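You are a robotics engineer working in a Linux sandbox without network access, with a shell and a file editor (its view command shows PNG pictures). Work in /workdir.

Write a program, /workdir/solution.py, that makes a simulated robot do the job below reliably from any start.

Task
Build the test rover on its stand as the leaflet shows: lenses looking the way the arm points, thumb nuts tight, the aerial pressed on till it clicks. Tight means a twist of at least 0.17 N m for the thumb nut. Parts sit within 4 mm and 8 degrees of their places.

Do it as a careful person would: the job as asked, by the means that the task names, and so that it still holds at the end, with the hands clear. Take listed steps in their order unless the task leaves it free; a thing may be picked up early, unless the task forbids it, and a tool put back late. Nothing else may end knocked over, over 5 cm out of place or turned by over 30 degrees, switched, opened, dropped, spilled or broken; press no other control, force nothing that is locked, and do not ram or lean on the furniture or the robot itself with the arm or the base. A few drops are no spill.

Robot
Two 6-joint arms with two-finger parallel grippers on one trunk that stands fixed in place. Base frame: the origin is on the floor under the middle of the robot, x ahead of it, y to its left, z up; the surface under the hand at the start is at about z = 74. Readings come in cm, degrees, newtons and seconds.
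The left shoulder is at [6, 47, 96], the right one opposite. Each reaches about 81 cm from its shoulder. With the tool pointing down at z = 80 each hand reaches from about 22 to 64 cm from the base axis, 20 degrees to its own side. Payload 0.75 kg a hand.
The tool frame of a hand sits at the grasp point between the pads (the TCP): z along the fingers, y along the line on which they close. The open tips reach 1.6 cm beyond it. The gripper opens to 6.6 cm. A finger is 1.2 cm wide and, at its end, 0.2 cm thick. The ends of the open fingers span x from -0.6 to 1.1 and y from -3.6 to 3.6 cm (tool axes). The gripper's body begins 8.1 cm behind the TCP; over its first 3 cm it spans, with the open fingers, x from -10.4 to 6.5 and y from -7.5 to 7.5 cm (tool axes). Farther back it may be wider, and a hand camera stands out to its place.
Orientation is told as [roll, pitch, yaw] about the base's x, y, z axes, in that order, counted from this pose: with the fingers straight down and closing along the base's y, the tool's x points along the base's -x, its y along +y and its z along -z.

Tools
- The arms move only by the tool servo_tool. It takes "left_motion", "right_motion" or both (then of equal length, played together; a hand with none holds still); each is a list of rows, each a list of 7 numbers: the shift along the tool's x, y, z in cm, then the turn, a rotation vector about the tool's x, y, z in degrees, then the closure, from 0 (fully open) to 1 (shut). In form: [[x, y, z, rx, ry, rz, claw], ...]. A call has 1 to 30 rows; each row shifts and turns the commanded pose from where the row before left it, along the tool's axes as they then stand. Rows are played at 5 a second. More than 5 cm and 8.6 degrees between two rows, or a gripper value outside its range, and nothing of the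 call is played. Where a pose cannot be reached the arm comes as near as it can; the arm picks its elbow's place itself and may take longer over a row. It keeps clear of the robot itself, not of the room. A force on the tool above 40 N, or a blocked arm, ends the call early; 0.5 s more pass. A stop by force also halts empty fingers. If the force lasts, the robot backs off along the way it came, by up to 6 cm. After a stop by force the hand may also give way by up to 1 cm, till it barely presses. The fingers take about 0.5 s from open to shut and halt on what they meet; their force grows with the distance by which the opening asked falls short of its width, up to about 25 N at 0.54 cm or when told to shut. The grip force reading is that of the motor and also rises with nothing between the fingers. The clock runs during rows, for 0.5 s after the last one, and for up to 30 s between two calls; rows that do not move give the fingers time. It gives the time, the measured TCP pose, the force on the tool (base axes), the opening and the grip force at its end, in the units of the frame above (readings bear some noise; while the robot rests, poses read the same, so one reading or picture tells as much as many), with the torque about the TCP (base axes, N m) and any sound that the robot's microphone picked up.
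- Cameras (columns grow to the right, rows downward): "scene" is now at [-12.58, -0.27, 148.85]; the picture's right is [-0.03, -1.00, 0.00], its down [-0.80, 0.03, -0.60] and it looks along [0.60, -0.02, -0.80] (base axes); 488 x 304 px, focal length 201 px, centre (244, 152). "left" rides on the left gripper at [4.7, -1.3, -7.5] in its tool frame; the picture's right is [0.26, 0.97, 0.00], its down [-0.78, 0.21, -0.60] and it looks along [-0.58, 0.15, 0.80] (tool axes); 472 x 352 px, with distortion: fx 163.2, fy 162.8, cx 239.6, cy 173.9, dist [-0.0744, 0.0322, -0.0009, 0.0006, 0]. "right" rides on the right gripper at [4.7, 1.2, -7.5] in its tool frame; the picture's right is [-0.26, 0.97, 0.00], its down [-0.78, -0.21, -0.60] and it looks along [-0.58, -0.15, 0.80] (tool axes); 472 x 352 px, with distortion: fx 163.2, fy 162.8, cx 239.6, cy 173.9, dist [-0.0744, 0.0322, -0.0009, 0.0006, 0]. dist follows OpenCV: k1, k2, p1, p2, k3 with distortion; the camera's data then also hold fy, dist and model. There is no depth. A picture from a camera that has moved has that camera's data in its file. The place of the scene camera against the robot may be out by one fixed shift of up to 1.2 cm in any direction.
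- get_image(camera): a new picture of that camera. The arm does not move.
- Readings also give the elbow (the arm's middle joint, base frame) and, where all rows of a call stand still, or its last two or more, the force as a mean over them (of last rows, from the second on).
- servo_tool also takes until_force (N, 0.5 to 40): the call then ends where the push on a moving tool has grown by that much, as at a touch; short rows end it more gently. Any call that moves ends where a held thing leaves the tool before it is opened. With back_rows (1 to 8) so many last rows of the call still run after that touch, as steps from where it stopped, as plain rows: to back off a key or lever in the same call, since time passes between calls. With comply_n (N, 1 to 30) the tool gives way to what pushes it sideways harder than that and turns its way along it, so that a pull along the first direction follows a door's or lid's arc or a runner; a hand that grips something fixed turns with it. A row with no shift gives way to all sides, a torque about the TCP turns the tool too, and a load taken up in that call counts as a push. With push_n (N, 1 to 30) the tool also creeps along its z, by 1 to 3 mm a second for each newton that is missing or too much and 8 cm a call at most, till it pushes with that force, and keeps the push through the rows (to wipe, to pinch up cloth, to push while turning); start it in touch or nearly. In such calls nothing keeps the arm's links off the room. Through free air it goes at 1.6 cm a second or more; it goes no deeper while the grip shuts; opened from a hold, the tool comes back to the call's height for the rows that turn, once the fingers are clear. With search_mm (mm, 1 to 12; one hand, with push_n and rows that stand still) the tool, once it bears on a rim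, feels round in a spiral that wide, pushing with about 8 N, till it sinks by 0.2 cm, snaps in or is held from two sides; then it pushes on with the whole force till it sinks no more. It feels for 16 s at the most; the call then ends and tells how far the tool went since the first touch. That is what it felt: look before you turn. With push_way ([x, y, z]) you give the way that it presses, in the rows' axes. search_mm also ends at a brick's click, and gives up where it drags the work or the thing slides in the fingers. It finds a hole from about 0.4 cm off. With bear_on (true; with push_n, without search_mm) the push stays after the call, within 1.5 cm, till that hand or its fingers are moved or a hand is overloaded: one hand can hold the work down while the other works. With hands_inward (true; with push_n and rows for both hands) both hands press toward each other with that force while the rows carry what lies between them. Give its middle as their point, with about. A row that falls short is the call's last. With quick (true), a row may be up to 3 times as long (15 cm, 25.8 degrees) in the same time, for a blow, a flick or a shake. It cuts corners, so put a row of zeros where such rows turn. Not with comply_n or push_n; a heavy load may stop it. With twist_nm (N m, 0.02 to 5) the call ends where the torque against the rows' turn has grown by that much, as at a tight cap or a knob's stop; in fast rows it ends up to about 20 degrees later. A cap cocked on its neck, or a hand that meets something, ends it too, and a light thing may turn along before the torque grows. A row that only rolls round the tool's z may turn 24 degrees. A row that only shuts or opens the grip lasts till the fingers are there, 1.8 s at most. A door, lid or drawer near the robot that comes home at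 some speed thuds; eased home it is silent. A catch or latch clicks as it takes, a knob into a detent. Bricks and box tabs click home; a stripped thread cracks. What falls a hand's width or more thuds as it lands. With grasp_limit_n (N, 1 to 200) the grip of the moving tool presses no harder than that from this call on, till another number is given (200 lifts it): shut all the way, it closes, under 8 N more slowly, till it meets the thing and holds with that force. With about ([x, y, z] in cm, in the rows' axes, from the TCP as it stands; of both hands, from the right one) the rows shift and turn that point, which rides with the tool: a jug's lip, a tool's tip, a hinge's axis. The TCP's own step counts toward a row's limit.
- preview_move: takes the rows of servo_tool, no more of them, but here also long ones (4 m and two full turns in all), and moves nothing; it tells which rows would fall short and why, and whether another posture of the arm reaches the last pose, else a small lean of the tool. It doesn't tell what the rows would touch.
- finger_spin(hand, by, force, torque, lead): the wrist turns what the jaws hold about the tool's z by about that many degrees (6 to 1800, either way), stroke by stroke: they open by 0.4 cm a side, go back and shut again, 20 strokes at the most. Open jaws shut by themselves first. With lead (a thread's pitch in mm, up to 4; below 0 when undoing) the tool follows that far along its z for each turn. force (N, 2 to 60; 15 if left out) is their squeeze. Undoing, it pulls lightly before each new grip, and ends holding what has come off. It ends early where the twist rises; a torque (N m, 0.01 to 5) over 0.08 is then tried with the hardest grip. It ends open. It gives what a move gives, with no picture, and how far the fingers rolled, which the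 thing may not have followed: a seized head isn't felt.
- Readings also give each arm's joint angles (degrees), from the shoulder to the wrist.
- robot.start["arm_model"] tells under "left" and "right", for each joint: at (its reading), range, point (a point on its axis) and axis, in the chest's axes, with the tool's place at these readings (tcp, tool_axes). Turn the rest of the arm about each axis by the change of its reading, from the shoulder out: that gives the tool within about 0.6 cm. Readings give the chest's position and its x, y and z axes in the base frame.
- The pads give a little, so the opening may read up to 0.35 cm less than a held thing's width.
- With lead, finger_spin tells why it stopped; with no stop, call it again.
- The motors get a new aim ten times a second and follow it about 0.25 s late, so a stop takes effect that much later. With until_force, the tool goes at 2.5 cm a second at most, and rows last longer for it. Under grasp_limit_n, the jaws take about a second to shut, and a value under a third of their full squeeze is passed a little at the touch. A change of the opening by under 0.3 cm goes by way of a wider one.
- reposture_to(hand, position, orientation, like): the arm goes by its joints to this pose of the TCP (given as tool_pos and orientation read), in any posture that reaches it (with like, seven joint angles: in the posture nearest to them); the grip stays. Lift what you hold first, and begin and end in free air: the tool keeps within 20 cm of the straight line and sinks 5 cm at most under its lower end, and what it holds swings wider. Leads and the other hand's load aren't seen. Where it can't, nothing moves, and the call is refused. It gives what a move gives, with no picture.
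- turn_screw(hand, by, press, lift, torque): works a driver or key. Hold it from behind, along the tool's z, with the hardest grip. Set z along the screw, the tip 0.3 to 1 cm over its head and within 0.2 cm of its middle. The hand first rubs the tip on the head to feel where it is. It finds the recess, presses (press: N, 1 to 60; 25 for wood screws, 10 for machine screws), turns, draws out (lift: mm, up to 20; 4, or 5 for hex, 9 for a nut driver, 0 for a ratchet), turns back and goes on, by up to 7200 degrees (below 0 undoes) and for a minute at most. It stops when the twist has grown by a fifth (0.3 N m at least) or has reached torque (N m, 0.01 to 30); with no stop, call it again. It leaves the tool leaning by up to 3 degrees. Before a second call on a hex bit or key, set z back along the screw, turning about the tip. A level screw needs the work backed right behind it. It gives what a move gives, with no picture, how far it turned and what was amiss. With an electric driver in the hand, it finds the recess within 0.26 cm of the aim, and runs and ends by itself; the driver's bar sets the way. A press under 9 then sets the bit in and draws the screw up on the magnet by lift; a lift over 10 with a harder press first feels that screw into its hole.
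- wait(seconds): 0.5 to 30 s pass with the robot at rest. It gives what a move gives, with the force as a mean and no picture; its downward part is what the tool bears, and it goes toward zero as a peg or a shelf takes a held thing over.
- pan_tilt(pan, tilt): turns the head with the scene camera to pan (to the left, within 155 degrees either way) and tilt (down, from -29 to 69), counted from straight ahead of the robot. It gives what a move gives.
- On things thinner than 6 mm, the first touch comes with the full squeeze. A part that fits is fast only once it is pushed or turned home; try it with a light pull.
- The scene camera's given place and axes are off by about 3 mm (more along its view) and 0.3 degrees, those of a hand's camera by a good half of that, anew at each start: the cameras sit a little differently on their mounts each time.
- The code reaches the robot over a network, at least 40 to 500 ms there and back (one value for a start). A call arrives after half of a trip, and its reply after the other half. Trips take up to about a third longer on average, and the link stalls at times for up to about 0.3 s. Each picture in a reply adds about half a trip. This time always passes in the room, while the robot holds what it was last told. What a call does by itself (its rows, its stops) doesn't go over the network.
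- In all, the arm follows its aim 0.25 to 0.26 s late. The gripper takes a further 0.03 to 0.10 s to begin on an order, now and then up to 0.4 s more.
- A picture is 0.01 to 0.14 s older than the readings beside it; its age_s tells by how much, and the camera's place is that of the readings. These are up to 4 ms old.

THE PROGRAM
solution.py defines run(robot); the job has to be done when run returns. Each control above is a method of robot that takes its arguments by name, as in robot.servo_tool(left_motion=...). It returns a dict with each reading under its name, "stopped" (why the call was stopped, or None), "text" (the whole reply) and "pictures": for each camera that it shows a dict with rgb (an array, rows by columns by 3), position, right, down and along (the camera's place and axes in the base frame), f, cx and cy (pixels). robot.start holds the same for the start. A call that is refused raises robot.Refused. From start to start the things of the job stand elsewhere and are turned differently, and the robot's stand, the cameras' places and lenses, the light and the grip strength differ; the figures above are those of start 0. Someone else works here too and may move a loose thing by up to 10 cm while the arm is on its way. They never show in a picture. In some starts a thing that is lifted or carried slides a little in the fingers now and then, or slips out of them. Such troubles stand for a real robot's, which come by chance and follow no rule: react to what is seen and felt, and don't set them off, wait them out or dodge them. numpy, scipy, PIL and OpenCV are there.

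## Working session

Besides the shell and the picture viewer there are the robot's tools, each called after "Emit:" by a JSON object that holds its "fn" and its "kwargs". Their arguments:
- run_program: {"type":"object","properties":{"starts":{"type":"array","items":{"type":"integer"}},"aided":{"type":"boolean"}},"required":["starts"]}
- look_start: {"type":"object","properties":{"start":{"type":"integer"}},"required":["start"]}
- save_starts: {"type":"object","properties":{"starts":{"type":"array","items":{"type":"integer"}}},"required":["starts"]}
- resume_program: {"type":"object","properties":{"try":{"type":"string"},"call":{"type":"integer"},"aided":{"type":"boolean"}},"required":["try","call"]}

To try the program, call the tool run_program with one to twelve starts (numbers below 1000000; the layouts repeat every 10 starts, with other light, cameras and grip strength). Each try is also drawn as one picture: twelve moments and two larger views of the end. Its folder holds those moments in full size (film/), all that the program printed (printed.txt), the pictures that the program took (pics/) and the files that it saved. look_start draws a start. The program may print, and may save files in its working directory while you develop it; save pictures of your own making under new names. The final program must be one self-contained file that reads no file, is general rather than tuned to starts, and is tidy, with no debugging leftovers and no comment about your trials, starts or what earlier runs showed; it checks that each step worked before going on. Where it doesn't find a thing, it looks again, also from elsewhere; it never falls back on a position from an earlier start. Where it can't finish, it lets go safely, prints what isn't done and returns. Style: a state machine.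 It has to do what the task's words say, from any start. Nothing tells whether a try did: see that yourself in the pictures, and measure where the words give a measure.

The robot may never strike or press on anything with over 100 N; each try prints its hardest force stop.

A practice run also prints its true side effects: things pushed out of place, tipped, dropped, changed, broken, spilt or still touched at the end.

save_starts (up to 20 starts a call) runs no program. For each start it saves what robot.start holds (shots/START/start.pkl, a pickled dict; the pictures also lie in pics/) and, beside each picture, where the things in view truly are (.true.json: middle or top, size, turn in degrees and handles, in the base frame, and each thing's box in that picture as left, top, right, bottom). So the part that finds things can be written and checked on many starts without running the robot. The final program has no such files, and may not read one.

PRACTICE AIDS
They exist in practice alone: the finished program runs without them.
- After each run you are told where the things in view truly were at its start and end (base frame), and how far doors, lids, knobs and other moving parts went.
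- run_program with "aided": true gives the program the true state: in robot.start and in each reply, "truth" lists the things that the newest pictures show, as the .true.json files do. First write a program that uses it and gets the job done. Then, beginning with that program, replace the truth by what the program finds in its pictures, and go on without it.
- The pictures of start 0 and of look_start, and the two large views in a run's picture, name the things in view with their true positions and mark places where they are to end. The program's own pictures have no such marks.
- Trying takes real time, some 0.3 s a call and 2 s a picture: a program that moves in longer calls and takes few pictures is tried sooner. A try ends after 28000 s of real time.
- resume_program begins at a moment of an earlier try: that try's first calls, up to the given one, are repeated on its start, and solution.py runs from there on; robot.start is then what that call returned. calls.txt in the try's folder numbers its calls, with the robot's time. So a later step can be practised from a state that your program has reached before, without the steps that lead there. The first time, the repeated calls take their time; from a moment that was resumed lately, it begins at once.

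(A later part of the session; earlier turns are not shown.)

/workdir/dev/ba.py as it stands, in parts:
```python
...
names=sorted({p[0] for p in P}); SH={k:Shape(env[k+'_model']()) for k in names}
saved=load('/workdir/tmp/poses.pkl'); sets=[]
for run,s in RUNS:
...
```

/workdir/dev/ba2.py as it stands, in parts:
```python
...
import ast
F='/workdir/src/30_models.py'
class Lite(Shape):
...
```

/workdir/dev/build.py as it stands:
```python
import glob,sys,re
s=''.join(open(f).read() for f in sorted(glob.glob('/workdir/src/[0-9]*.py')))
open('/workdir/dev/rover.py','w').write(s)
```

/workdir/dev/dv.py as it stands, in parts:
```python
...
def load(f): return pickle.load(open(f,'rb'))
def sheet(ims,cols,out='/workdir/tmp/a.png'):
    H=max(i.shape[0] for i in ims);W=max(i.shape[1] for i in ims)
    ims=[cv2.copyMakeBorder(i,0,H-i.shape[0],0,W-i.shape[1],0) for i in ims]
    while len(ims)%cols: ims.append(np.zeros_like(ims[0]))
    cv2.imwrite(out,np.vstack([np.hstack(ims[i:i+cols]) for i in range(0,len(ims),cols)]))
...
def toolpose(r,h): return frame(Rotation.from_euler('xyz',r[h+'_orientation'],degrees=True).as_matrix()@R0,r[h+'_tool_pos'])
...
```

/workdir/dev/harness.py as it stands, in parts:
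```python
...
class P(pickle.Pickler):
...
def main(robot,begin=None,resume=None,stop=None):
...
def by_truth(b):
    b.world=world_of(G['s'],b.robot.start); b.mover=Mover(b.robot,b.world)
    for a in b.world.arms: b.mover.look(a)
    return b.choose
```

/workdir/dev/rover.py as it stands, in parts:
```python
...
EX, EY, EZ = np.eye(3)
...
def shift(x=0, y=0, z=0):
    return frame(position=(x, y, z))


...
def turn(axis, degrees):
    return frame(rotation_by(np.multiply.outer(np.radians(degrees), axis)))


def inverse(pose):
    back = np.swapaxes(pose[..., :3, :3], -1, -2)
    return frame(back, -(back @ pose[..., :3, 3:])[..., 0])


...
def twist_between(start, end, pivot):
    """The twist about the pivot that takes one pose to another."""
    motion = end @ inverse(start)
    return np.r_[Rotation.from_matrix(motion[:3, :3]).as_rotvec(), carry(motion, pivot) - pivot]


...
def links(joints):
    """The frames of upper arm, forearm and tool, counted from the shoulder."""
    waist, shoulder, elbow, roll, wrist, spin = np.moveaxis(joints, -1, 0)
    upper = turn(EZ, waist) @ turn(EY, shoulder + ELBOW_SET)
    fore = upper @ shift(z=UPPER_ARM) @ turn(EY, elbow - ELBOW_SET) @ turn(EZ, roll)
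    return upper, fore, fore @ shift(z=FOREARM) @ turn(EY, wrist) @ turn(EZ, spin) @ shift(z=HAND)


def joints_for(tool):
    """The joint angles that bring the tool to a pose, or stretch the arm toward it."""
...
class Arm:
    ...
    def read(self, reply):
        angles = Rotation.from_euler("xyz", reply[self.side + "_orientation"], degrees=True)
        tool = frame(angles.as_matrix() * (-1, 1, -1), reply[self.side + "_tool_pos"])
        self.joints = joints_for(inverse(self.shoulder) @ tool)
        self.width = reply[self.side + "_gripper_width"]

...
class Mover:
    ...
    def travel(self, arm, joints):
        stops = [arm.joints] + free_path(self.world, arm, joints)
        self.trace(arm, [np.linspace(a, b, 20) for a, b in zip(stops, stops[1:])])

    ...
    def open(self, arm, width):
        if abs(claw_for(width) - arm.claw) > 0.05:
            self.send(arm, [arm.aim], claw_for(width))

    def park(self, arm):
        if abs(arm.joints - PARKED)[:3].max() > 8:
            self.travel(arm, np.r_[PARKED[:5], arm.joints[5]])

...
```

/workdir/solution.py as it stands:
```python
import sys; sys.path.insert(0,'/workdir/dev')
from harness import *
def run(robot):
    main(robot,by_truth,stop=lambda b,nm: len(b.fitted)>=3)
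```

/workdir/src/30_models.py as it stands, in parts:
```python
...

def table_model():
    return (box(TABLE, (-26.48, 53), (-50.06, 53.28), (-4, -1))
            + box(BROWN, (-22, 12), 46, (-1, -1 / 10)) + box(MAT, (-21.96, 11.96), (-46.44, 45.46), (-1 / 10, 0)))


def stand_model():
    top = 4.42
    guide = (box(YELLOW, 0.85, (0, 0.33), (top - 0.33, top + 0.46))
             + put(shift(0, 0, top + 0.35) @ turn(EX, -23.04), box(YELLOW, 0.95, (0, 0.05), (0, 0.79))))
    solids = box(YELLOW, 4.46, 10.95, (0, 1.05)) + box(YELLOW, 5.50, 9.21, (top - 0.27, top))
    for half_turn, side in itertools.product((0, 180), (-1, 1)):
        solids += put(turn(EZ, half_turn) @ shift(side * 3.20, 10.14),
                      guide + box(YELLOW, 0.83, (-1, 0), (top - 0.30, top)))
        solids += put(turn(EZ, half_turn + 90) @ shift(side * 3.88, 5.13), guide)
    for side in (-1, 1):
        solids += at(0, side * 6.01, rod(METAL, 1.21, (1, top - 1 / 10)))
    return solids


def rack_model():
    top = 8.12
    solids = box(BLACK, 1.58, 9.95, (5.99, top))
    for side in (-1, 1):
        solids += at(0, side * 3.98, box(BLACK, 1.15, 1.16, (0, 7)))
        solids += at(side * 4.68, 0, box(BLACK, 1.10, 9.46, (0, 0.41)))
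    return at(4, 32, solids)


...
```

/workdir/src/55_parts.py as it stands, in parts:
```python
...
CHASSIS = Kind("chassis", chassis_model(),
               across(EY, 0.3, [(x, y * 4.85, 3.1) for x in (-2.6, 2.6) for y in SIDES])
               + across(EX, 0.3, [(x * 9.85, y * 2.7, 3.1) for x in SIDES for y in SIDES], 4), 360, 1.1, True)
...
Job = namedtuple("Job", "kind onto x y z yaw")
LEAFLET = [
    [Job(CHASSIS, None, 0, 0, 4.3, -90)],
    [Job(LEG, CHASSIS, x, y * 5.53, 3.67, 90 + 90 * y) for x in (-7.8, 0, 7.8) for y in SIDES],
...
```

View /workdir/tmp/a.png

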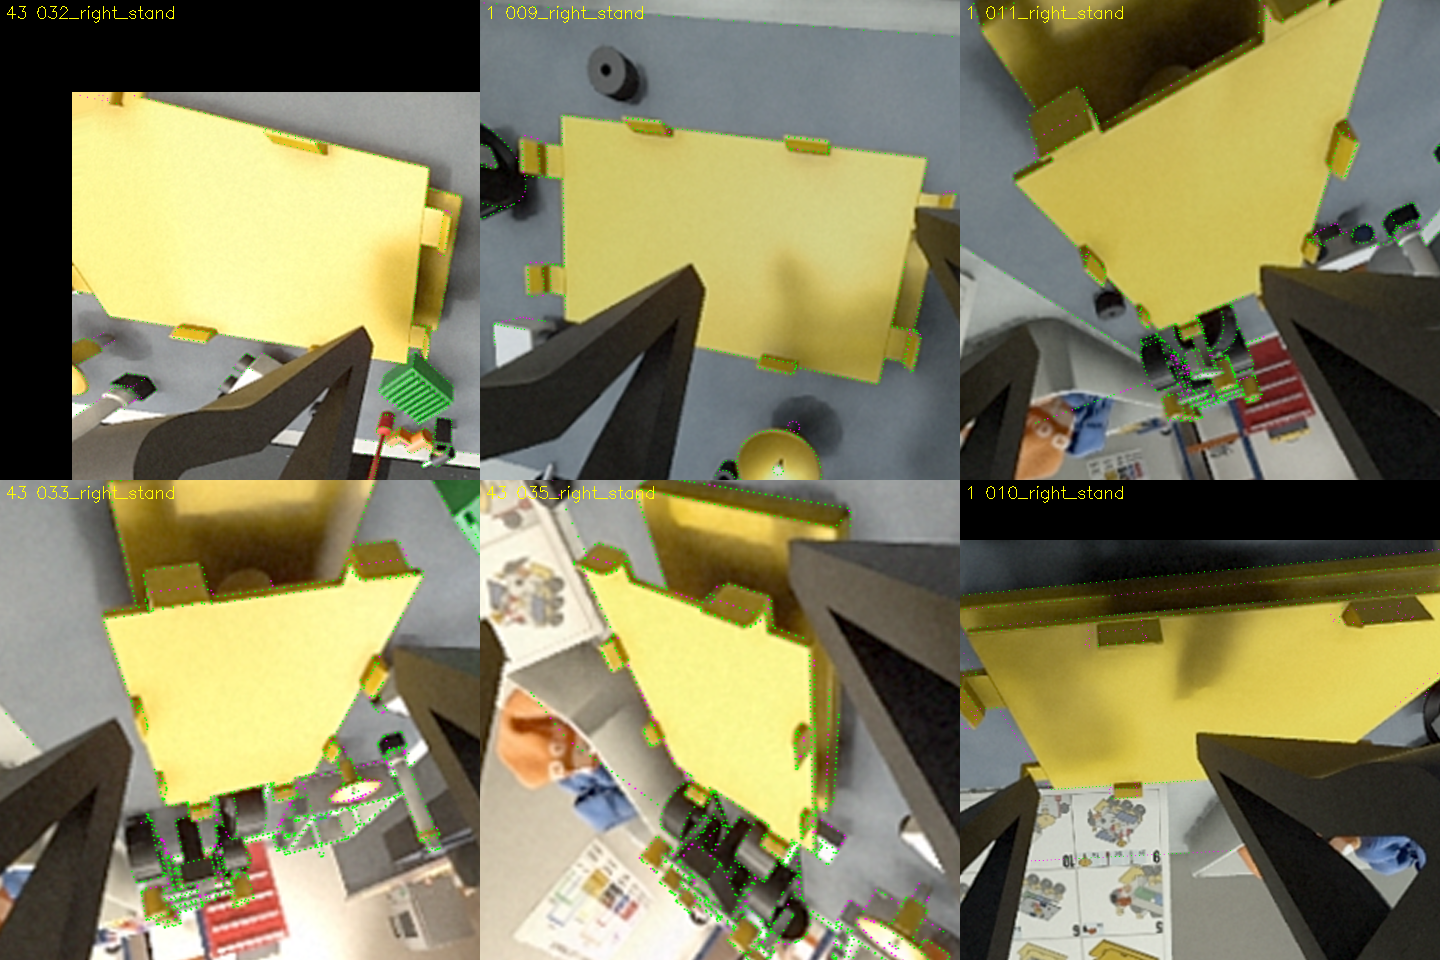

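```bash
cd /workdir; python3 - <<'E'
s=open('/workdir/src/30_models.py').read()
a=s.index('def stand_model'); b=s.index('def rack_model')
t=s[a:b].replace("    return solids\n","    return at(*STAND_AT, solids)\n").replace("(0, 0.05), (0, 0.79)","(0, 0.10), (0, 0.79)").replace("top = 4.42","top = 4.46")
s=s[:a]+t+s[b:]
s=s.replace("def table_model","STAND_AT = (-0.44, -0.48)\n\n\ndef table_model")
open('/workdir/src/30_models.py','w').write(s)
s=open('/workdir/src/55_parts.py').read()
s=s.replace("Job(CHASSIS, None, 0, 0, 4.3, -90)","Job(CHASSIS, None, *STAND_AT, 4.5, -90)")
open('/workdir/src/55_parts.py','w').write(s)
import pickle,numpy as np
p=pickle.load(open('/workdir/tmp/poses.pkl','rb'))
for k in p: p[k][0][1]=np.eye(4)
pickle.dump(p,open('/workdir/tmp/poses.pkl','wb'))
np.set_printoptions(precision=2,suppress=True,linewidth=200,floatmode='fixed',sign=' ')
for m in pickle.load(open('/workdir/runs/013_start1/moves.pkl','rb')):
    if 39<=m['n']<=49 or 17<=m['n']<=23: print(m['n'],m['by'][:5],len(m['aims']),'da',m['aims'][-1]-m['a0'],'dq',m['q']-m['q0'],'a-q',m['aims'][-1]-m['q'])
E
ls runs/011_start0 runs/012_start0; cat runs/012_start0/solution.py | head -60
```

```text
17 trace 2 da [-0.68 -0.34  0.95 -0.09 -2.29  1.27] dq [-0.10  0.27  0.16 -0.04 -1.98  0.76] a-q [-0.17 -1.04  1.14 -0.81 -1.06  0.97]
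19 nudge 1 da [ 0.39  1.02  0.83 -0.97 -1.47  1.05] dq [ 0.07  0.67  0.40 -0.79 -1.15  1.12] a-q [ 0.22 -0.46  1.20 -1.00 -1.24  0.87]
20 nudge 1 da [ 0.03 -1.10  0.43 -0.18 -0.32 -0.95] dq [-0.14 -0.05  0.55 -0.42 -0.69 -0.40] a-q [ 0.39 -1.51  1.07 -0.76 -0.88  0.33]
21 nudge 1 da [ 0.18 -0.26 -1.13  1.01  1.21  0.42] dq [-0.03  0.07 -0.38  0.34  0.86  0.03] a-q [ 0.60 -1.85  0.33 -0.09 -0.53  0.72]
22 nudge 1 da [ 0.20 -0.33  0.36 -0.17 -0.49  0.30] dq [-0.02 -0.02 -0.18  0.37  0.04 -0.12] a-q [ 0.82 -2.16  0.86 -0.63 -1.07  1.14]
23 nudge 1 da [ 0.22 -0.32  0.44 -0.47 -0.54  0.42] dq [ 0.19 -0.31  0.75 -0.51 -1.02  0.87] a-q [ 0.85 -2.17  0.54 -0.60 -0.59  0.69]
39 trace 14 da [-30.51  10.30 -15.08   4.11  10.44 -27.38] dq [-30.19   9.03 -15.43   4.88  10.99 -27.74] a-q [-0.17 -0.24  0.02 -0.20 -0.63  0.46]
41 trace 4 da [ 0.78  1.87  3.59 -0.06 -5.27 -0.90] dq [ 0.50  2.03  2.42 -0.03 -4.76 -0.07] a-q [ 0.29 -0.48  1.39 -0.28 -1.22 -0.26]
43 nudge 1 da [ 0.35 -0.99  1.41 -0.52 -1.84  0.99] dq [ 0.51 -0.09  2.10 -0.48 -2.69  0.42] a-q [ 0.30 -1.37  0.73 -0.41 -0.38  0.50]
44 nudge 1 da [-0.64 -0.19 -1.47 -0.05  1.31  0.16] dq [ 0.00 -0.02 -0.50 -0.30  1.24  0.36] a-q [-0.34 -1.54 -0.24 -0.16 -0.31  0.30]
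45 nudge 1 da [-0.17 -0.17 -0.19  0.54 -0.39 -0.77] dq [-0.25 -0.02 -0.66  0.31  0.02  0.06] a-q [-0.26 -1.68  0.23  0.07 -0.73 -0.53]
46 nudge 1 da [ 0.45 -0.14  0.65 -0.23 -0.42 -0.27] dq [-0.07 -0.05  0.11  0.00 -0.53 -0.27] a-q [ 0.26 -1.77  0.77 -0.16 -0.61 -0.53]
47 nudge 1 da [ 0.16 -0.09  0.36 -0.06  0.74  0.45] dq [ 0.06 -0.20  0.61  0.04  0.26 -0.06] a-q [ 0.36 -1.66  0.51 -0.26 -0.13 -0.02]
48 nudge 1 da [ 0.09  1.18 -0.86 -0.10 -0.27  0.24] dq [ 0.15  0.00 -0.08 -0.16  0.04  0.05] a-q [ 0.29 -0.48 -0.26 -0.20 -0.45  0.17]
49 trace 9 da [-0.40  3.20  2.41  1.03 -4.28 -1.69] dq [-0.11  2.13  1.23  0.92 -3.43 -1.53] a-q [-0.01  0.58  0.91 -0.09 -1.30  0.01]
runs/011_start0:
calls.txt
film
film.png
pics
printed.txt
solution.py

runs/012_start0:
calls.txt
film
film.png
log.pkl
pics
printed.txt
solution.py
import sys; sys.path.insert(0,'/workdir/dev')
from base0 import *
def run(robot):
    b=Bot(robot); h='right'; log=[]
    q=ik(h,np.array([56,-12,92.]),rz(35)@ry(-25)@R0); print(q)
    jgo(b,h,q); qc=q.copy(); t0=time.time()
    def step(dq,n=1,rest=0):
        nonlocal qc
        rows=[]
        for i in range(n):
            pa,Ra=fk(h,qc); qc=qc+dq/n; pb,Rb=fk(h,qc)
            rows.append([*map(float,Ra.T@(pb-pa)),*map(float,Rot.from_matrix(Ra.T@Rb).as_rotvec(degrees=True)),0])
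        r=b.servo(h,rows+[[0]*7]*rest); log.append((qc.copy(),{k:v for k,v in r.items() if k!='pictures'}))
    u=np.array([.1,.1,.1,.3,.3,.3])
    for s,n in((1,16),(-1,20),(0,3)):
        for i in range(n): step(s*u)
    for k in (3,3,3,3,3,-3,-3,-3,-3,-3,-3,10,0,0,10,-10,-10,0,20,0,-20,0): step(k*u,2 if abs(k)>10 else 1)
    for j in range(6):
        for k in (4,4,4,4,-4,-4,-4,-4): step(k*u*np.eye(6)[j])
    pickle.dump(log,open('log.pkl','wb')); print(time.time()-t0,len(log)); print(b.r['text']); 
```

```bash
cd /workdir; cat > dev/plot.py <<'E'
from dv import *
COL=[(0,0,220),(0,150,0),(220,0,0),(0,160,220),(200,0,200),(120,120,0)]
def plot(series,title='',W=760,H=200,x=None):
    im=np.full((H,W,3),255,np.uint8); a=np.concatenate([np.ravel(s) for s in series]); lo,hi=np.nanmin(a),np.nanmax(a); hi+=1e-9
    st=10**np.floor(np.log10((hi-lo)/2)); st*=5 if (hi-lo)/st>14 else 2 if (hi-lo)/st>7 else 1
    Y=lambda v:(H-8-(v-lo)/(hi-lo)*(H-16))
    for t in np.arange(np.ceil(lo/st)*st,hi,st): cv2.line(im,(40,int(Y(t))),(W,int(Y(t))),(215,215,215)); cv2.putText(im,'%g'%round(t,4),(0,int(Y(t))+4),0,.38,(0,0,0))
    for s,c in zip(series,COL*3):
        xs=np.arange(len(s)) if x is None else np.array(x); xs=42+(xs-xs.min())/np.ptp(xs)*(W-46); P=np.c_[xs,Y(np.array(s))].astype(np.int32)
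        cv2.polylines(im,[P],False,c,1,cv2.LINE_AA); [cv2.circle(im,tuple(p),2,c,-1) for p in P]
    cv2.putText(im,title,(50,14),0,.5,(0,0,0)); return im
E
cat > /tmp/t.py <<'E'
import sys; sys.path.insert(0,'/workdir/dev')
from plot import *
L=load('/workdir/runs/012_start0/log.pkl'); A=np.array([l[0] for l in L]); Q=np.array([joints_for(inverse(shift(6,-47,96))@toolpose(l[1],'right')) for l in L]); J=np.array([l[1]['right_joint angles'] if 'right_joint angles' in l[1] else l[1]['right_joints'] for l in L])
print(A[0],Q[0],J[0],(Q-J).std(0)); print(L[0][1].keys())
sheet([plot([A[:,j]-A[0,j],Q[:,j]-A[0,j],A[:,j]-Q[:,j]],str(j),H=260) for j in range(6)],2)
E
python3 /tmp/t.py || python3 -c "
import pickle;print(pickle.load(open('/workdir/runs/012_start0/log.pkl','rb'))[0][1])"
```

```text
{'stopped': None, 'text': "time: 3.5\nleft_tool_pos: [34.57, 7.08, 97.87]\nleft_orientation: [1.2, 0.7, -0.2]\nleft_contact_force: [-0.3, 2.8, -1.0]\nleft_moment: [-0.06, 0.01, -0.03]\nleft_gripper_width: 6.59\nleft_grasp_force: 0.2\nleft_joint angles: [54.5, 28.7, 0.0, 64.4, -0.1, 88.3, 54.2]\nleft_elbow: [17.41, 31.02, 119.5]\nright_tool_pos: [55.58, -11.68, 91.85]\nright_orientation: [0.4, -24.1, 34.7]\nright_contact_force: [-5.1, -4.0, -0.5]\nright_moment: [0.01, 0.0, -0.04]\nright_gripper_width: 6.59\nright_grasp_force: 0.0\nright_joint angles: [35.4, 38.4, 0.0, 62.7, 0.1, 54.9, 0.5]\nright_elbow: [25.01, -33.49, 115.79]\nright joints allow a turn about the tool's z of: [170.0, -170.0]\nchest position: [-0.02, -0.01, 96.01]\nchest axes: [[1.0, 0.0, 0.0], [0.0, 1.0, 0.0], [0.0, 0.0, 1.0]]\nhead pan, tilt: [-1.8, 53.0]", 'time': 3.5, 'left_tool_pos': [34.57, 7.08, 97.87], 'left_orientation': [1.2, 0.7, -0.2], 'left_contact_force': [-0.3, 2.8, -1.0], 'left_moment': [-0.06, 0.01, -0.03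], 'left_gripper_width': 6.59, 'left_grasp_force': 0.2, 'left_joint angles': [54.5, 28.7, 0.0, 64.4, -0.1, 88.3, 54.2], 'left_elbow': [17.41, 31.02, 119.5], 'right_tool_pos': [55.58, -11.68, 91.85], 'right_orientation': [0.4, -24.1, 34.7], 'right_contact_force': [-5.1, -4.0, -0.5], 'right_moment': [0.01, 0.0, -0.04], 'right_gripper_width': 6.59, 'right_grasp_force': 0.0, 'right_joint angles': [35.4, 38.4, 0.0, 62.7, 0.1, 54.9, 0.5], 'right_elbow': [25.01, -33.49, 115.79], "right joints allow a turn about the tool's z of": [170.0, -170.0], 'chest position': [-0.02, -0.01, 96.01], 'chest axes': [[1.0, 0.0, 0.0], [0.0, 1.0, 0.0], [0.0, 0.0, 1.0]], 'head pan, tilt': [-1.8, 53.0]}Traceback (most recent call last):
  File "/tmp/t.py", line 4, in <module>
    print(A[0],Q[0],J[0],(Q-J).std(0)); print(L[0][1].keys())
                          ~^~
ValueError: operands could not be broadcast together with shapes (109,6) (109,7) 
```

View /workdir/tmp/a.png

```text
The path /workdir/tmp/a.png does not exist. Please provide a valid path.
```

```bash
cd /workdir; cat > /tmp/t.py <<'E'
import sys; sys.path.insert(0,'/workdir/dev')
from plot import *
L=load('/workdir/runs/012_start0/log.pkl'); A=np.array([l[0] for l in L]); Q=np.array([joints_for(inverse(shift(6,-47,96))@toolpose(l[1],'right')) for l in L]); J=np.array([l[1]['right_joint angles'] for l in L])[:,[0,1,3,4,5,6]]
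print(A[0],Q[0],J[0],(Q-J).std(0),(Q-J).mean(0))
sheet([plot([A[:,j]-A[0,j],Q[:,j]-A[0,j],A[:,j]-Q[:,j]],str(j),H=260) for j in range(6)],2)
E
python3 /tmp/t.py
```

```text
[35.09 38.08 63.39  0.3  54.02  0.29] [35.43 38.29 62.79  0.12 54.82  0.6 ] [35.4 38.4 62.7  0.1 54.9  0.5] [0.04 0.04 0.06 0.06 0.06 0.06] [ 0.   -0.05  0.09  0.   -0.07  0.04]
```

View /workdir/tmp/a.png

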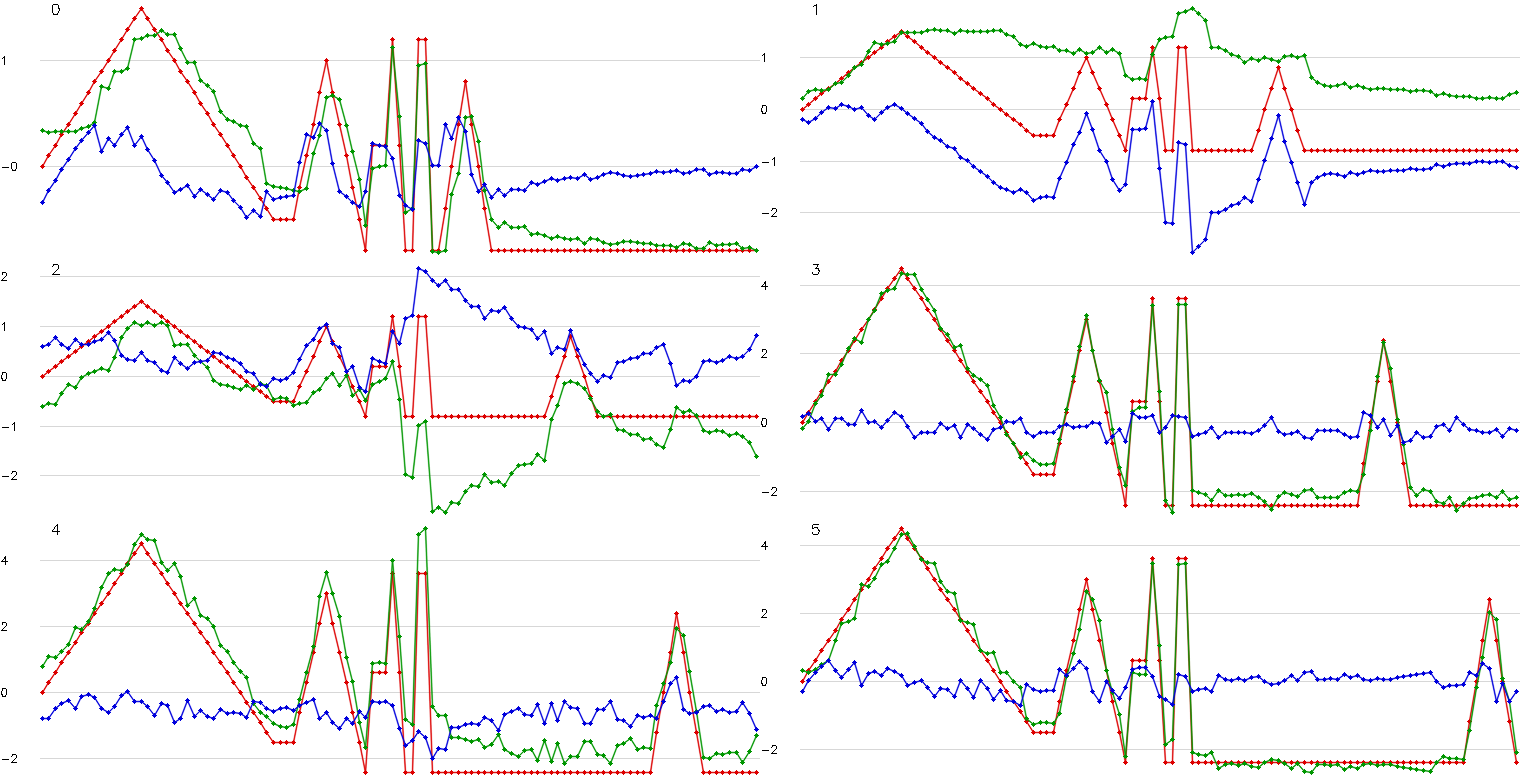

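```bash
cd /workdir; cat > /tmp/t.py <<'E'
import sys; sys.path.insert(0,'/workdir/dev')
from plot import *
L=load('/workdir/runs/012_start0/log.pkl'); A=np.array([l[0] for l in L]); Q=np.array([joints_for(inverse(shift(6,-47,96))@toolpose(l[1],'right')) for l in L])
def jac(q):
    T=links(q)[2]; return np.array([twist_between(T,links(q+1e-3*e)[2],T[:3,3])*[1,1,1,.01,.01,.01]/np.radians(1e-3) for e in np.eye(6)]).T
W=np.array([np.r_[l[1]['right_moment'],l[1]['right_contact_force']] for l in L]); T=-np.array([jac(q).T@w for q,w in zip(Q,W)]); E=A-Q
X=np.c_[E,np.ones(len(E))]; K=np.linalg.lstsq(X,T,rcond=None)[0].T; print(K); print((T-X@K.T).std(0),T.std(0))
X2=np.c_[T,np.ones(len(E))]; C=np.linalg.lstsq(X2,E,rcond=None)[0].T; print(np.linalg.inv(C[:,:6])); print((E-X2@C.T).std(0),E.std(0))
EC=np.array([twist_between(links(q)[2],links(a)[2],links(q)[2][:3,3])*[57.3,57.3,57.3,1,1,1] for q,a in zip(Q,A)]); R=np.kron(np.eye(2),turn(EZ,-35)[:3,:3])
X3=np.c_[EC@R.T,np.ones(len(E))]; KC=np.linalg.lstsq(X3,-W@R.T,rcond=None)[0].T; print(KC,(-W@R.T-X3@KC.T).std(0))
sheet([plot([T[:,j],(X@K.T)[:,j],np.r_[0,np.clip(np.diff(Q[:,j]),-.5,.5)]*T[:,j].std()*3],str(j),H=260) for j in range(6)],2)
E
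python3 /tmp/t.py
```

```text
[[ 0.81  0.01 -0.12 -0.08 -0.24 -0.17 -0.11]
 [ 0.03  0.79  1.56 -0.3   1.88 -0.07  0.62]
 [ 0.05 -0.73  2.16 -0.25  3.93  0.13  0.51]
 [ 0.22  0.01 -0.01  0.13 -0.04  0.13 -0.  ]
 [ 0.03 -0.88  1.21 -0.1   2.54  0.16  0.19]
 [ 0.02 -0.   -0.    0.18  0.01  0.17  0.03]]
[0.34 0.36 0.73 0.09 0.49 0.03] [0.37 1.04 1.34 0.13 0.87 0.07]
[[  9.24   0.28  -3.22  -5.58  -0.32  -1.7 ]
 [-15.93  -2.7   16.37  33.87   0.54  -6.28]
 [-38.03  -8.74  35.46  75.25   0.96 -11.74]
 [  1.1   -0.13   0.18   0.8   -0.37  -0.3 ]
 [-22.51  -5.52  20.51  43.05   0.91  -6.2 ]
 [ -0.03  -0.06   0.08   0.57  -0.01   0.11]]
[0.15 0.29 0.49 0.17 0.32 0.19] [0.22 0.65 0.53 0.22 0.38 0.3 ]
[[  0.04   0.    -0.11  -0.01   0.13  -0.     0.02]
 [ -0.02  -0.01  -0.06  -0.05   0.07  -0.03  -0.  ]
 [ -0.1   -0.02   0.1   -0.01  -0.1   -0.02  -0.02]
 [  0.58 -11.68   0.34  11.18   0.21 -16.61  -0.82]
 [ -0.27  -0.32  -0.01   0.02   1.22  -0.31  -0.1 ]
 [  0.45  -1.8   -0.14   1.     0.15  -0.14  -0.97]] [0.03 0.06 0.03 2.87 0.56 0.55]
```

View /workdir/tmp/a.png

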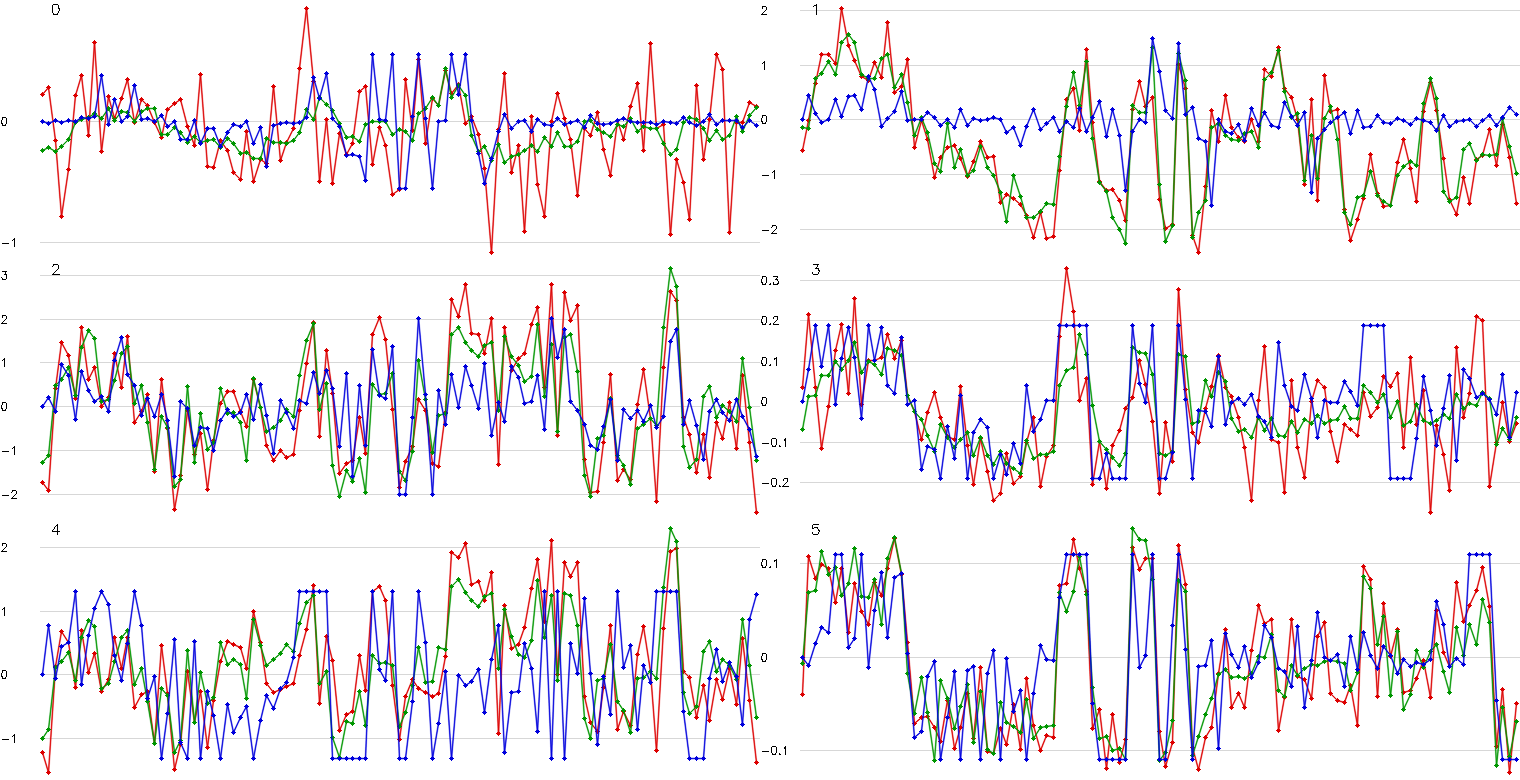

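```bash
cd /workdir; python3 dev/build.py; cat > solution.py <<'E'
import sys; sys.path.insert(0,'/workdir/dev')
from harness import *
def test(b):
    by_truth(b); w,m=b.world,b.mover; rng=np.random.default_rng(G['s']); log=[]; P={}
    for a in w.arms: m.park(a)
    for a,sg in zip(w.arms,(-1,1)):
        T=turn(EZ,sg*rng.uniform(15,22))@shift(rng.uniform(42,58),0,0)@turn(EY,180-rng.uniform(10,30))@turn(EZ,rng.uniform(-90,90))
        m.travel(a,joints_for(T)); P[a.side]=links(a.aim)[2]
    def go(tag,d,n=1,rest=0):
        rows={}
        for h in P:
            R=P[h][:3,:3]; v=turn(EZ,joints_for(P[h])[0])[:3,:3]@np.array(d,float); P[h]=shift(*v)@P[h]
            rows[h+'_motion']=[[*map(float,R.T@v/n),0,0,0,0]]*n+[[0]*7]*rest
        r=b.robot.servo_tool(**rows); log.append((tag,d,dict(P),{k:v for k,v in r.items() if k not in('pictures','text')}))
    for i in range(6): go('rest',(0,0,0))
    for n in (6,1):
        for i in range(6): go('up%d'%n,(0,0,3),n); go('down%d'%n,(0,0,-3),n)
    for i in range(4): go('rest',(0,0,0))
    for i in range(12): go('creep',(0,0,-.1))
    for k in (0,1):
        for s in (1,-1,-1,1):
            for i in range(5): go('ramp%d'%k,.15*s*np.eye(3)[k])
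    for i in range(10): go('tiny',(0,0,-.001))
    for k in (0,1):
        for i in range(4): go('out%d'%k,2*np.eye(3)[k],2); go('in%d'%k,-2*np.eye(3)[k],2)
    for i in range(3): go('rest',(0,0,0),10)
    pickle.dump(log,open('log.pkl','wb')); print(time.time())
def run(robot): print(time.time()); main(robot,test)
E
```

```text
(no output)
```

Emit:
{"fn": "run_program", "kwargs": {"starts": [0,1,2,4,5,7]}}

```text
start 0: the program ran to its end; ended at 130 s after 121 calls; force stops 0; side effects: none; picture: runs/014_start0/film.png
truly, at the start (base frame, cm): rover chassis middle [41.9, 15.0, 78.1], turned -90.0 degrees; wheel leg middle [66.8, 22.6, 79.9], turned -7.0 degrees; wheel leg middle [56.8, 15.7, 80.4], turned -90.0 degrees; wheel leg middle [50.5, 5.3, 78.9], turned -174.0 degrees; wheel leg middle [53.5, 33.0, 78.8], turned -22.0 degrees; wheel leg middle [63.2, 15.7, 80.4], turned 90.0 degrees; wheel leg middle [63.2, 7.7, 80.4], turned 90.0 degrees; rover battery middle [44.5, -26.9, 76.5], turned -56.0 degrees; rover computer middle [38.3, -52.0, 76.5], turned 82.0 degrees; rover deck middle [60.5, -50.3, 76.3], turned -90.0 degrees; solar wing middle [47.3, -40.8, 76.7], turned -90.0 degrees; solar wing middle [47.3, -55.3, 76.7], turned -90.0 degrees; camera mast middle [39.0, -0.3, 80.8], turned -90.0 degrees; camera head middle [34.1, -10.0, 76.7], turned 167.0 degrees; dish aerial middle [32.3, -20.4, 76.3], turned -112.0 degrees; coring arm middle [35.8, -32.2, 75.9], turned 116.0 degrees
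truly, at the end (base frame, cm): rover chassis middle [41.9, 15.0, 78.1], turned -90.0 degrees; wheel leg middle [66.8, 22.6, 79.9], turned -7.0 degrees; wheel leg middle [56.8, 15.7, 80.4], turned -90.0 degrees; wheel leg middle [50.5, 5.3, 78.9], turned -174.0 degrees; wheel leg middle [53.5, 33.0, 78.8], turned -22.0 degrees; wheel leg middle [63.2, 15.7, 80.4], turned 90.0 degrees; wheel leg middle [63.2, 7.7, 80.4], turned 90.0 degrees; rover battery middle [44.5, -26.9, 76.5], turned -56.0 degrees; rover computer middle [38.3, -52.0, 76.5], turned 82.0 degrees; rover deck middle [60.5, -50.3, 76.3], turned -90.0 degrees; solar wing middle [47.3, -40.8, 76.7], turned -90.0 degrees; solar wing middle [47.3, -55.3, 76.7], turned -90.0 degrees; camera mast middle [39.0, -0.3, 80.8], turned -90.0 degrees; camera head middle [34.1, -10.0, 76.7], turned 167.0 degrees; dish aerial middle [32.3, -20.4, 76.3], turned -112.0 degrees; coring arm middle [35.8, -32.2, 75.9], turned 116.0 degrees

start 1: the program ran to its end; ended at 132 s after 121 calls; force stops 0; side effects: none; picture: runs/014_start1/film.png
truly, at the start (base frame, cm): rover chassis middle [42.0, 35.0, 78.1], turned -90.0 degrees; wheel leg middle [56.8, 43.7, 80.4], turned -90.0 degrees; wheel leg middle [56.8, 35.7, 80.4], turned -90.0 degrees; wheel leg middle [58.4, 19.6, 79.8], turned -154.0 degrees; wheel leg middle [63.2, 43.7, 80.4], turned 90.0 degrees; wheel leg middle [63.2, 35.7, 80.4], turned 90.0 degrees; wheel leg middle [63.2, 27.7, 80.4], turned 90.0 degrees; rover battery middle [34.1, -34.8, 76.5], turned 20.0 degrees; rover computer middle [38.5, -25.3, 76.5], turned -90.0 degrees; rover deck middle [60.5, -30.3, 76.3], turned -90.0 degrees; solar wing middle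 [47.3, -20.8, 76.7], turned -90.0 degrees; solar wing middle [47.3, -35.3, 76.7], turned -90.0 degrees; camera mast middle [39.0, 19.7, 80.8], turned -90.0 degrees; camera head middle [45.6, 17.0, 76.7], turned -88.0 degrees; dish aerial middle [43.7, -1.5, 77.3], turned -88.0 degrees; coring arm middle [32.4, 15.9, 75.0], turned 61.0 degrees
truly, at the end (base frame, cm): rover chassis middle [42.0, 35.0, 78.1], turned -90.0 degrees; wheel leg middle [56.8, 43.7, 80.4], turned -90.0 degrees; wheel leg middle [56.8, 35.7, 80.4], turned -90.0 degrees; wheel leg middle [58.4, 19.6, 79.8], turned -154.0 degrees; wheel leg middle [63.2, 43.7, 80.4], turned 90.0 degrees; wheel leg middle [63.2, 35.7, 80.4], turned 90.0 degrees; wheel leg middle [63.2, 27.7, 80.4], turned 90.0 degrees; rover battery middle [34.1, -34.8, 76.5], turned 20.0 degrees; rover computer middle [38.5, -25.3, 76.5], turned -90.0 degrees; rover deck middle [60.5, -30.3, 76.3], turned -90.0 degrees; solar wing middle [47.3, -20.8, 76.7], turned -90.0 degrees; solar wing middle [47.3, -35.3, 76.7], turned -90.0 degrees; camera mast middle [39.0, 19.7, 80.8], turned -90.0 degrees; camera head middle [45.6, 17.0, 76.7], turned -88.0 degrees; dish aerial middle [43.7, -1.5, 77.3], turned -88.0 degrees; coring arm middle [32.4, 15.9, 75.0], turned 61.0 degrees

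start 2: the program ran to its end; ended at 139 s after 121 calls; force stops 0; side effects: none; picture: runs/014_start2/film.png
truly, at the start (base frame, cm): rover chassis middle [40.4, 28.7, 78.1], turned -132.0 degrees; wheel leg middle [57.8, 41.3, 78.8], turned -177.0 degrees; wheel leg middle [47.7, 11.2, 79.8], turned 93.0 degrees; wheel leg middle [63.0, 9.1, 79.8], turned 167.0 degrees; wheel leg middle [63.2, 33.7, 80.4], turned 90.0 degrees; wheel leg middle [63.2, 25.7, 80.4], turned 90.0 degrees; wheel leg middle [63.2, 17.7, 80.4], turned 90.0 degrees; rover battery middle [36.6, -49.5, 76.5], turned -150.0 degrees; rover computer middle [44.0, -20.1, 76.5], turned -179.0 degrees; rover deck middle [60.5, -40.3, 76.3], turned -90.0 degrees; solar wing middle [47.3, -30.8, 76.7], turned -90.0 degrees; solar wing middle [47.3, -45.3, 76.7], turned -90.0 degrees; camera mast middle [39.0, 9.7, 80.8], turned -90.0 degrees; camera head middle [45.1, -7.4, 76.7], turned 86.0 degrees; dish aerial middle [34.8, -7.0, 77.3], turned 42.0 degrees; coring arm middle [35.7, -26.6, 75.9], turned -31.0 degrees
truly, at the end (base frame, cm): rover chassis middle [40.4, 28.7, 78.1], turned -132.0 degrees; wheel leg middle [57.8, 41.3, 78.8], turned -177.0 degrees; wheel leg middle [47.7, 11.2, 79.8], turned 93.0 degrees; wheel leg middle [63.0, 9.1, 79.8], turned 167.0 degrees; wheel leg middle [63.2, 33.7, 80.4], turned 90.0 degrees; wheel leg middle [63.2, 25.7, 80.4], turned 90.0 degrees; wheel leg middle [63.2, 17.7, 80.4], turned 90.0 degrees; rover battery middle [36.6, -49.5, 76.5], turned -150.0 degrees; rover computer middle [44.0, -20.1, 76.5], turned -179.0 degrees; rover deck middle [60.5, -40.3, 76.3], turned -90.0 degrees; solar wing middle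 [47.3, -30.8, 76.7], turned -90.0 degrees; solar wing middle [47.3, -45.3, 76.7], turned -90.0 degrees; camera mast middle [39.0, 9.7, 80.8], turned -90.0 degrees; camera head middle [45.1, -7.4, 76.7], turned 86.0 degrees; dish aerial middle [34.8, -7.0, 77.3], turned 42.0 degrees; coring arm middle [35.7, -26.6, 75.9], turned -31.0 degrees

start 4: the program ran to its end; ended at 139 s after 121 calls; force stops 0; side effects: none; picture: runs/014_start4/film.png
truly, at the start (base frame, cm): rover chassis middle [44.9, 9.4, 78.1], turned -85.0 degrees; wheel leg middle [56.8, 13.7, 80.4], turned -90.0 degrees; wheel leg middle [56.8, 5.7, 80.4], turned -90.0 degrees; wheel leg middle [56.8, -2.3, 80.4], turned -90.0 degrees; wheel leg middle [57.2, 22.1, 78.8], turned -93.0 degrees; wheel leg middle [63.2, 5.7, 80.4], turned 90.0 degrees; wheel leg middle [63.2, -2.3, 80.4], turned 90.0 degrees; rover battery middle [36.0, -62.0, 76.5], turned 19.0 degrees; rover computer middle [44.8, -25.7, 76.5], turned 4.0 degrees; rover deck middle [60.5, -60.3, 76.3], turned -90.0 degrees; solar wing middle [47.0, -56.7, 76.4], turned -112.0 degrees; solar wing middle [38.1, -74.3, 75.2], turned -88.0 degrees; camera mast middle [39.0, -10.3, 80.8], turned -90.0 degrees; camera head middle [45.6, -18.5, 76.7], turned 145.0 degrees; dish aerial middle [33.0, -39.2, 76.3], turned -4.0 degrees; coring arm middle [47.2, -38.9, 75.9], turned 153.0 degrees
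truly, at the end (base frame, cm): rover chassis middle [44.9, 9.4, 78.1], turned -85.0 degrees; wheel leg middle [56.8, 13.7, 80.4], turned -90.0 degrees; wheel leg middle [56.8, 5.7, 80.4], turned -90.0 degrees; wheel leg middle [56.8, -2.3, 80.4], turned -90.0 degrees; wheel leg middle [57.2, 22.1, 78.8], turned -93.0 degrees; wheel leg middle [63.2, 5.7, 80.4], turned 90.0 degrees; wheel leg middle [63.2, -2.3, 80.4], turned 90.0 degrees; rover battery middle [36.0, -62.0, 76.5], turned 19.0 degrees; rover computer middle [44.8, -25.7, 76.5], turned 4.0 degrees; rover deck middle [60.5, -60.3, 76.3], turned -90.0 degrees; solar wing middle [47.0, -56.7, 76.4], turned -112.0 degrees; solar wing middle [38.1, -74.3, 75.2], turned -88.0 degrees; camera mast middle [39.0, -10.3, 80.8], turned -90.0 degrees; camera head middle [45.6, -18.5, 76.7], turned 145.0 degrees; dish aerial middle [33.0, -39.2, 76.3], turned -4.0 degrees; coring arm middle [47.2, -38.9, 75.9], turned 153.0 degrees

start 5: the program ran to its end; ended at 159 s after 121 calls; force stops 0; side effects: none; picture: runs/014_start5/film.png
truly, at the start (base frame, cm): rover chassis middle [42.0, 15.0, 78.1], turned -90.0 degrees; wheel leg middle [56.8, 23.7, 80.4], turned -90.0 degrees; wheel leg middle [53.8, 12.6, 80.4], turned 133.0 degrees; wheel leg middle [45.2, -7.2, 79.8], turned -92.0 degrees; wheel leg middle [49.4, 31.5, 78.8], turned 97.0 degrees; wheel leg middle [65.0, 24.2, 80.4], turned -5.0 degrees; wheel leg middle [63.2, 7.7, 80.4], turned 90.0 degrees; rover battery middle [34.8, -60.1, 76.5], turned -112.0 degrees; rover computer middle [56.4, -33.4, 76.5], turned 115.0 degrees; rover deck middle [60.5, -50.3, 76.3], turned -90.0 degrees; solar wing middle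 [47.3, -40.8, 76.7], turned -90.0 degrees; solar wing middle [46.9, -56.0, 76.7], turned 84.0 degrees; camera mast middle [39.0, -0.3, 80.8], turned -90.0 degrees; camera head middle [36.4, -10.5, 76.7], turned -143.0 degrees; dish aerial middle [44.7, -23.2, 77.3], turned 87.0 degrees; coring arm middle [38.7, -35.0, 75.9], turned -107.0 degrees
truly, at the end (base frame, cm): rover chassis middle [42.0, 15.0, 78.1], turned -90.0 degrees; wheel leg middle [56.8, 23.7, 80.4], turned -90.0 degrees; wheel leg middle [53.8, 12.6, 80.4], turned 133.0 degrees; wheel leg middle [45.2, -7.2, 79.8], turned -92.0 degrees; wheel leg middle [49.4, 31.5, 78.8], turned 97.0 degrees; wheel leg middle [65.0, 24.2, 80.4], turned -5.0 degrees; wheel leg middle [63.2, 7.7, 80.4], turned 90.0 degrees; rover battery middle [34.8, -60.1, 76.5], turned -112.0 degrees; rover computer middle [56.4, -33.4, 76.5], turned 115.0 degrees; rover deck middle [60.5, -50.3, 76.3], turned -90.0 degrees; solar wing middle [47.3, -40.8, 76.7], turned -90.0 degrees; solar wing middle [46.9, -56.0, 76.7], turned 84.0 degrees; camera mast middle [39.0, -0.3, 80.8], turned -90.0 degrees; camera head middle [36.4, -10.5, 76.7], turned -143.0 degrees; dish aerial middle [44.7, -23.2, 77.3], turned 87.0 degrees; coring arm middle [38.7, -35.0, 75.9], turned -107.0 degrees

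start 7: the program ran to its end; ended at 129 s after 121 calls; force stops 0; side effects: none; picture: runs/014_start7/film.png
truly, at the start (base frame, cm): rover chassis middle [39.5, 19.6, 78.1], turned -129.0 degrees; wheel leg middle [56.8, 23.7, 80.4], turned -90.0 degrees; wheel leg middle [56.8, 15.7, 80.4], turned -90.0 degrees; wheel leg middle [47.6, -0.3, 79.8], turned 13.0 degrees; wheel leg middle [63.2, 23.7, 80.4], turned 90.0 degrees; wheel leg middle [63.2, 15.7, 80.4], turned 90.0 degrees; wheel leg middle [63.2, 7.7, 80.4], turned 90.0 degrees; rover battery middle [34.0, -64.1, 76.2], turned 79.0 degrees; rover computer middle [37.4, -41.1, 76.5], turned -13.0 degrees; rover deck middle [60.5, -50.3, 76.3], turned -90.0 degrees; solar wing middle [47.3, -40.8, 76.7], turned -90.0 degrees; solar wing middle [45.3, -59.5, 76.1], turned 68.0 degrees; camera mast middle [39.0, -0.3, 80.8], turned -90.0 degrees; camera head middle [35.8, -7.6, 76.7], turned 64.0 degrees; dish aerial middle [33.3, -17.3, 76.3], turned 40.0 degrees; coring arm middle [42.6, -20.7, 75.9], turned 95.0 degrees
truly, at the end (base frame, cm): rover chassis middle [39.5, 19.6, 78.1], turned -129.0 degrees; wheel leg middle [56.8, 23.7, 80.4], turned -90.0 degrees; wheel leg middle [56.8, 15.7, 80.4], turned -90.0 degrees; wheel leg middle [47.6, -0.3, 79.8], turned 13.0 degrees; wheel leg middle [63.2, 23.7, 80.4], turned 90.0 degrees; wheel leg middle [63.2, 15.7, 80.4], turned 90.0 degrees; wheel leg middle [63.2, 7.7, 80.4], turned 90.0 degrees; rover battery middle [34.0, -64.1, 76.2], turned 79.0 degrees; rover computer middle [37.4, -41.1, 76.5], turned -13.0 degrees; rover deck middle [60.5, -50.3, 76.3], turned -90.0 degrees; solar wing middle [47.3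, -40.8, 76.7], turned -90.0 degrees; solar wing middle [45.3, -59.5, 76.1], turned 68.0 degrees; camera mast middle [39.0, -0.3, 80.8], turned -90.0 degrees; camera head middle [35.8, -7.6, 76.7], turned 64.0 degrees; dish aerial middle [33.3, -17.3, 76.3], turned 40.0 degrees; coring arm middle [42.6, -20.7, 75.9], turned 95.0 degrees
```

```bash
cd /workdir; for d in runs/014*; do echo $d; grep -E '^1[0-9]{9}|END|Trace|STOP' $d/printed.txt | tr '\n' ' '; done
```

```text
runs/014_start0
1797994042.552245 1797994111.386455 Traceback (most recent call last): [121 130s 68s] END cpu 1 runs/014_start1
1797994021.960241 1797994094.3044407 Traceback (most recent call last): [121 131s 72s] END cpu 1 runs/014_start2
1797994022.1580362 1797994098.242279 Traceback (most recent call last): [121 138s 76s] END cpu 1 runs/014_start4
1797994022.1325023 1797994097.445038 Traceback (most recent call last): [121 139s 75s] END cpu 1 runs/014_start5
1797994022.2912314 1797994105.1583867 Traceback (most recent call last): [121 159s 82s] END cpu 1 runs/014_start7
1797994041.1901069 1797994109.3062701 Traceback (most recent call last): [121 128s 68s] END cpu 1 
```

```bash
cd /workdir; tail -c 3300 runs/014_start0/printed.txt | head -5; cat > /tmp/t.py <<'E'
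import sys; sys.path.insert(0,'/workdir/dev')
from plot import *
ims=[]
for s,h in((0,'left'),(0,'right'),(1,'left'),(2,'right'),(5,'left')):
    L=load(f'/workdir/runs/014_start{s}/log.pkl'); Si=inverse(shift(6,47 if h=='left' else -47,96)); E=[]
    for tag,d,P,r in L:
        T=Si@toolpose(r,h); R=np.kron(np.eye(2),turn(EZ,-joints_for(T)[0])[:3,:3]); E.append(R@twist_between(P[h],T,P[h][:3,3])*[57.3,57.3,57.3,1,1,1])
    E=np.array(E); ims.append(plot([E[:,3],E[:,4],E[:,5],E[:,1]/3],f'{s} {h} {joints_for(T).round()} red radial, green tang, blue z, orange pitch/3',W=1500,H=210))
print([(i,l[0]) for i,l in enumerate(L) if i<2 or l[0] not in (L[i-1][0],L[i-2][0])])
sheet(ims,1)
E
python3 /tmp/t.py
```

```text
1  0 58 41] dq [-0.09 -0.04  0.29  0.49  0.23 -0.17]
1797994111.386455
Traceback (most recent call last):
  File "/workdir/dev/harness.py", line 98, in main
    b.run(state or b.survey)
[(0, 'rest'), (1, 'rest'), (6, 'up6'), (7, 'down6'), (18, 'up1'), (19, 'down1'), (30, 'rest'), (34, 'creep'), (46, 'ramp0'), (66, 'ramp1'), (86, 'tiny'), (96, 'out0'), (97, 'in0'), (104, 'out1'), (105, 'in1'), (112, 'rest')]
```

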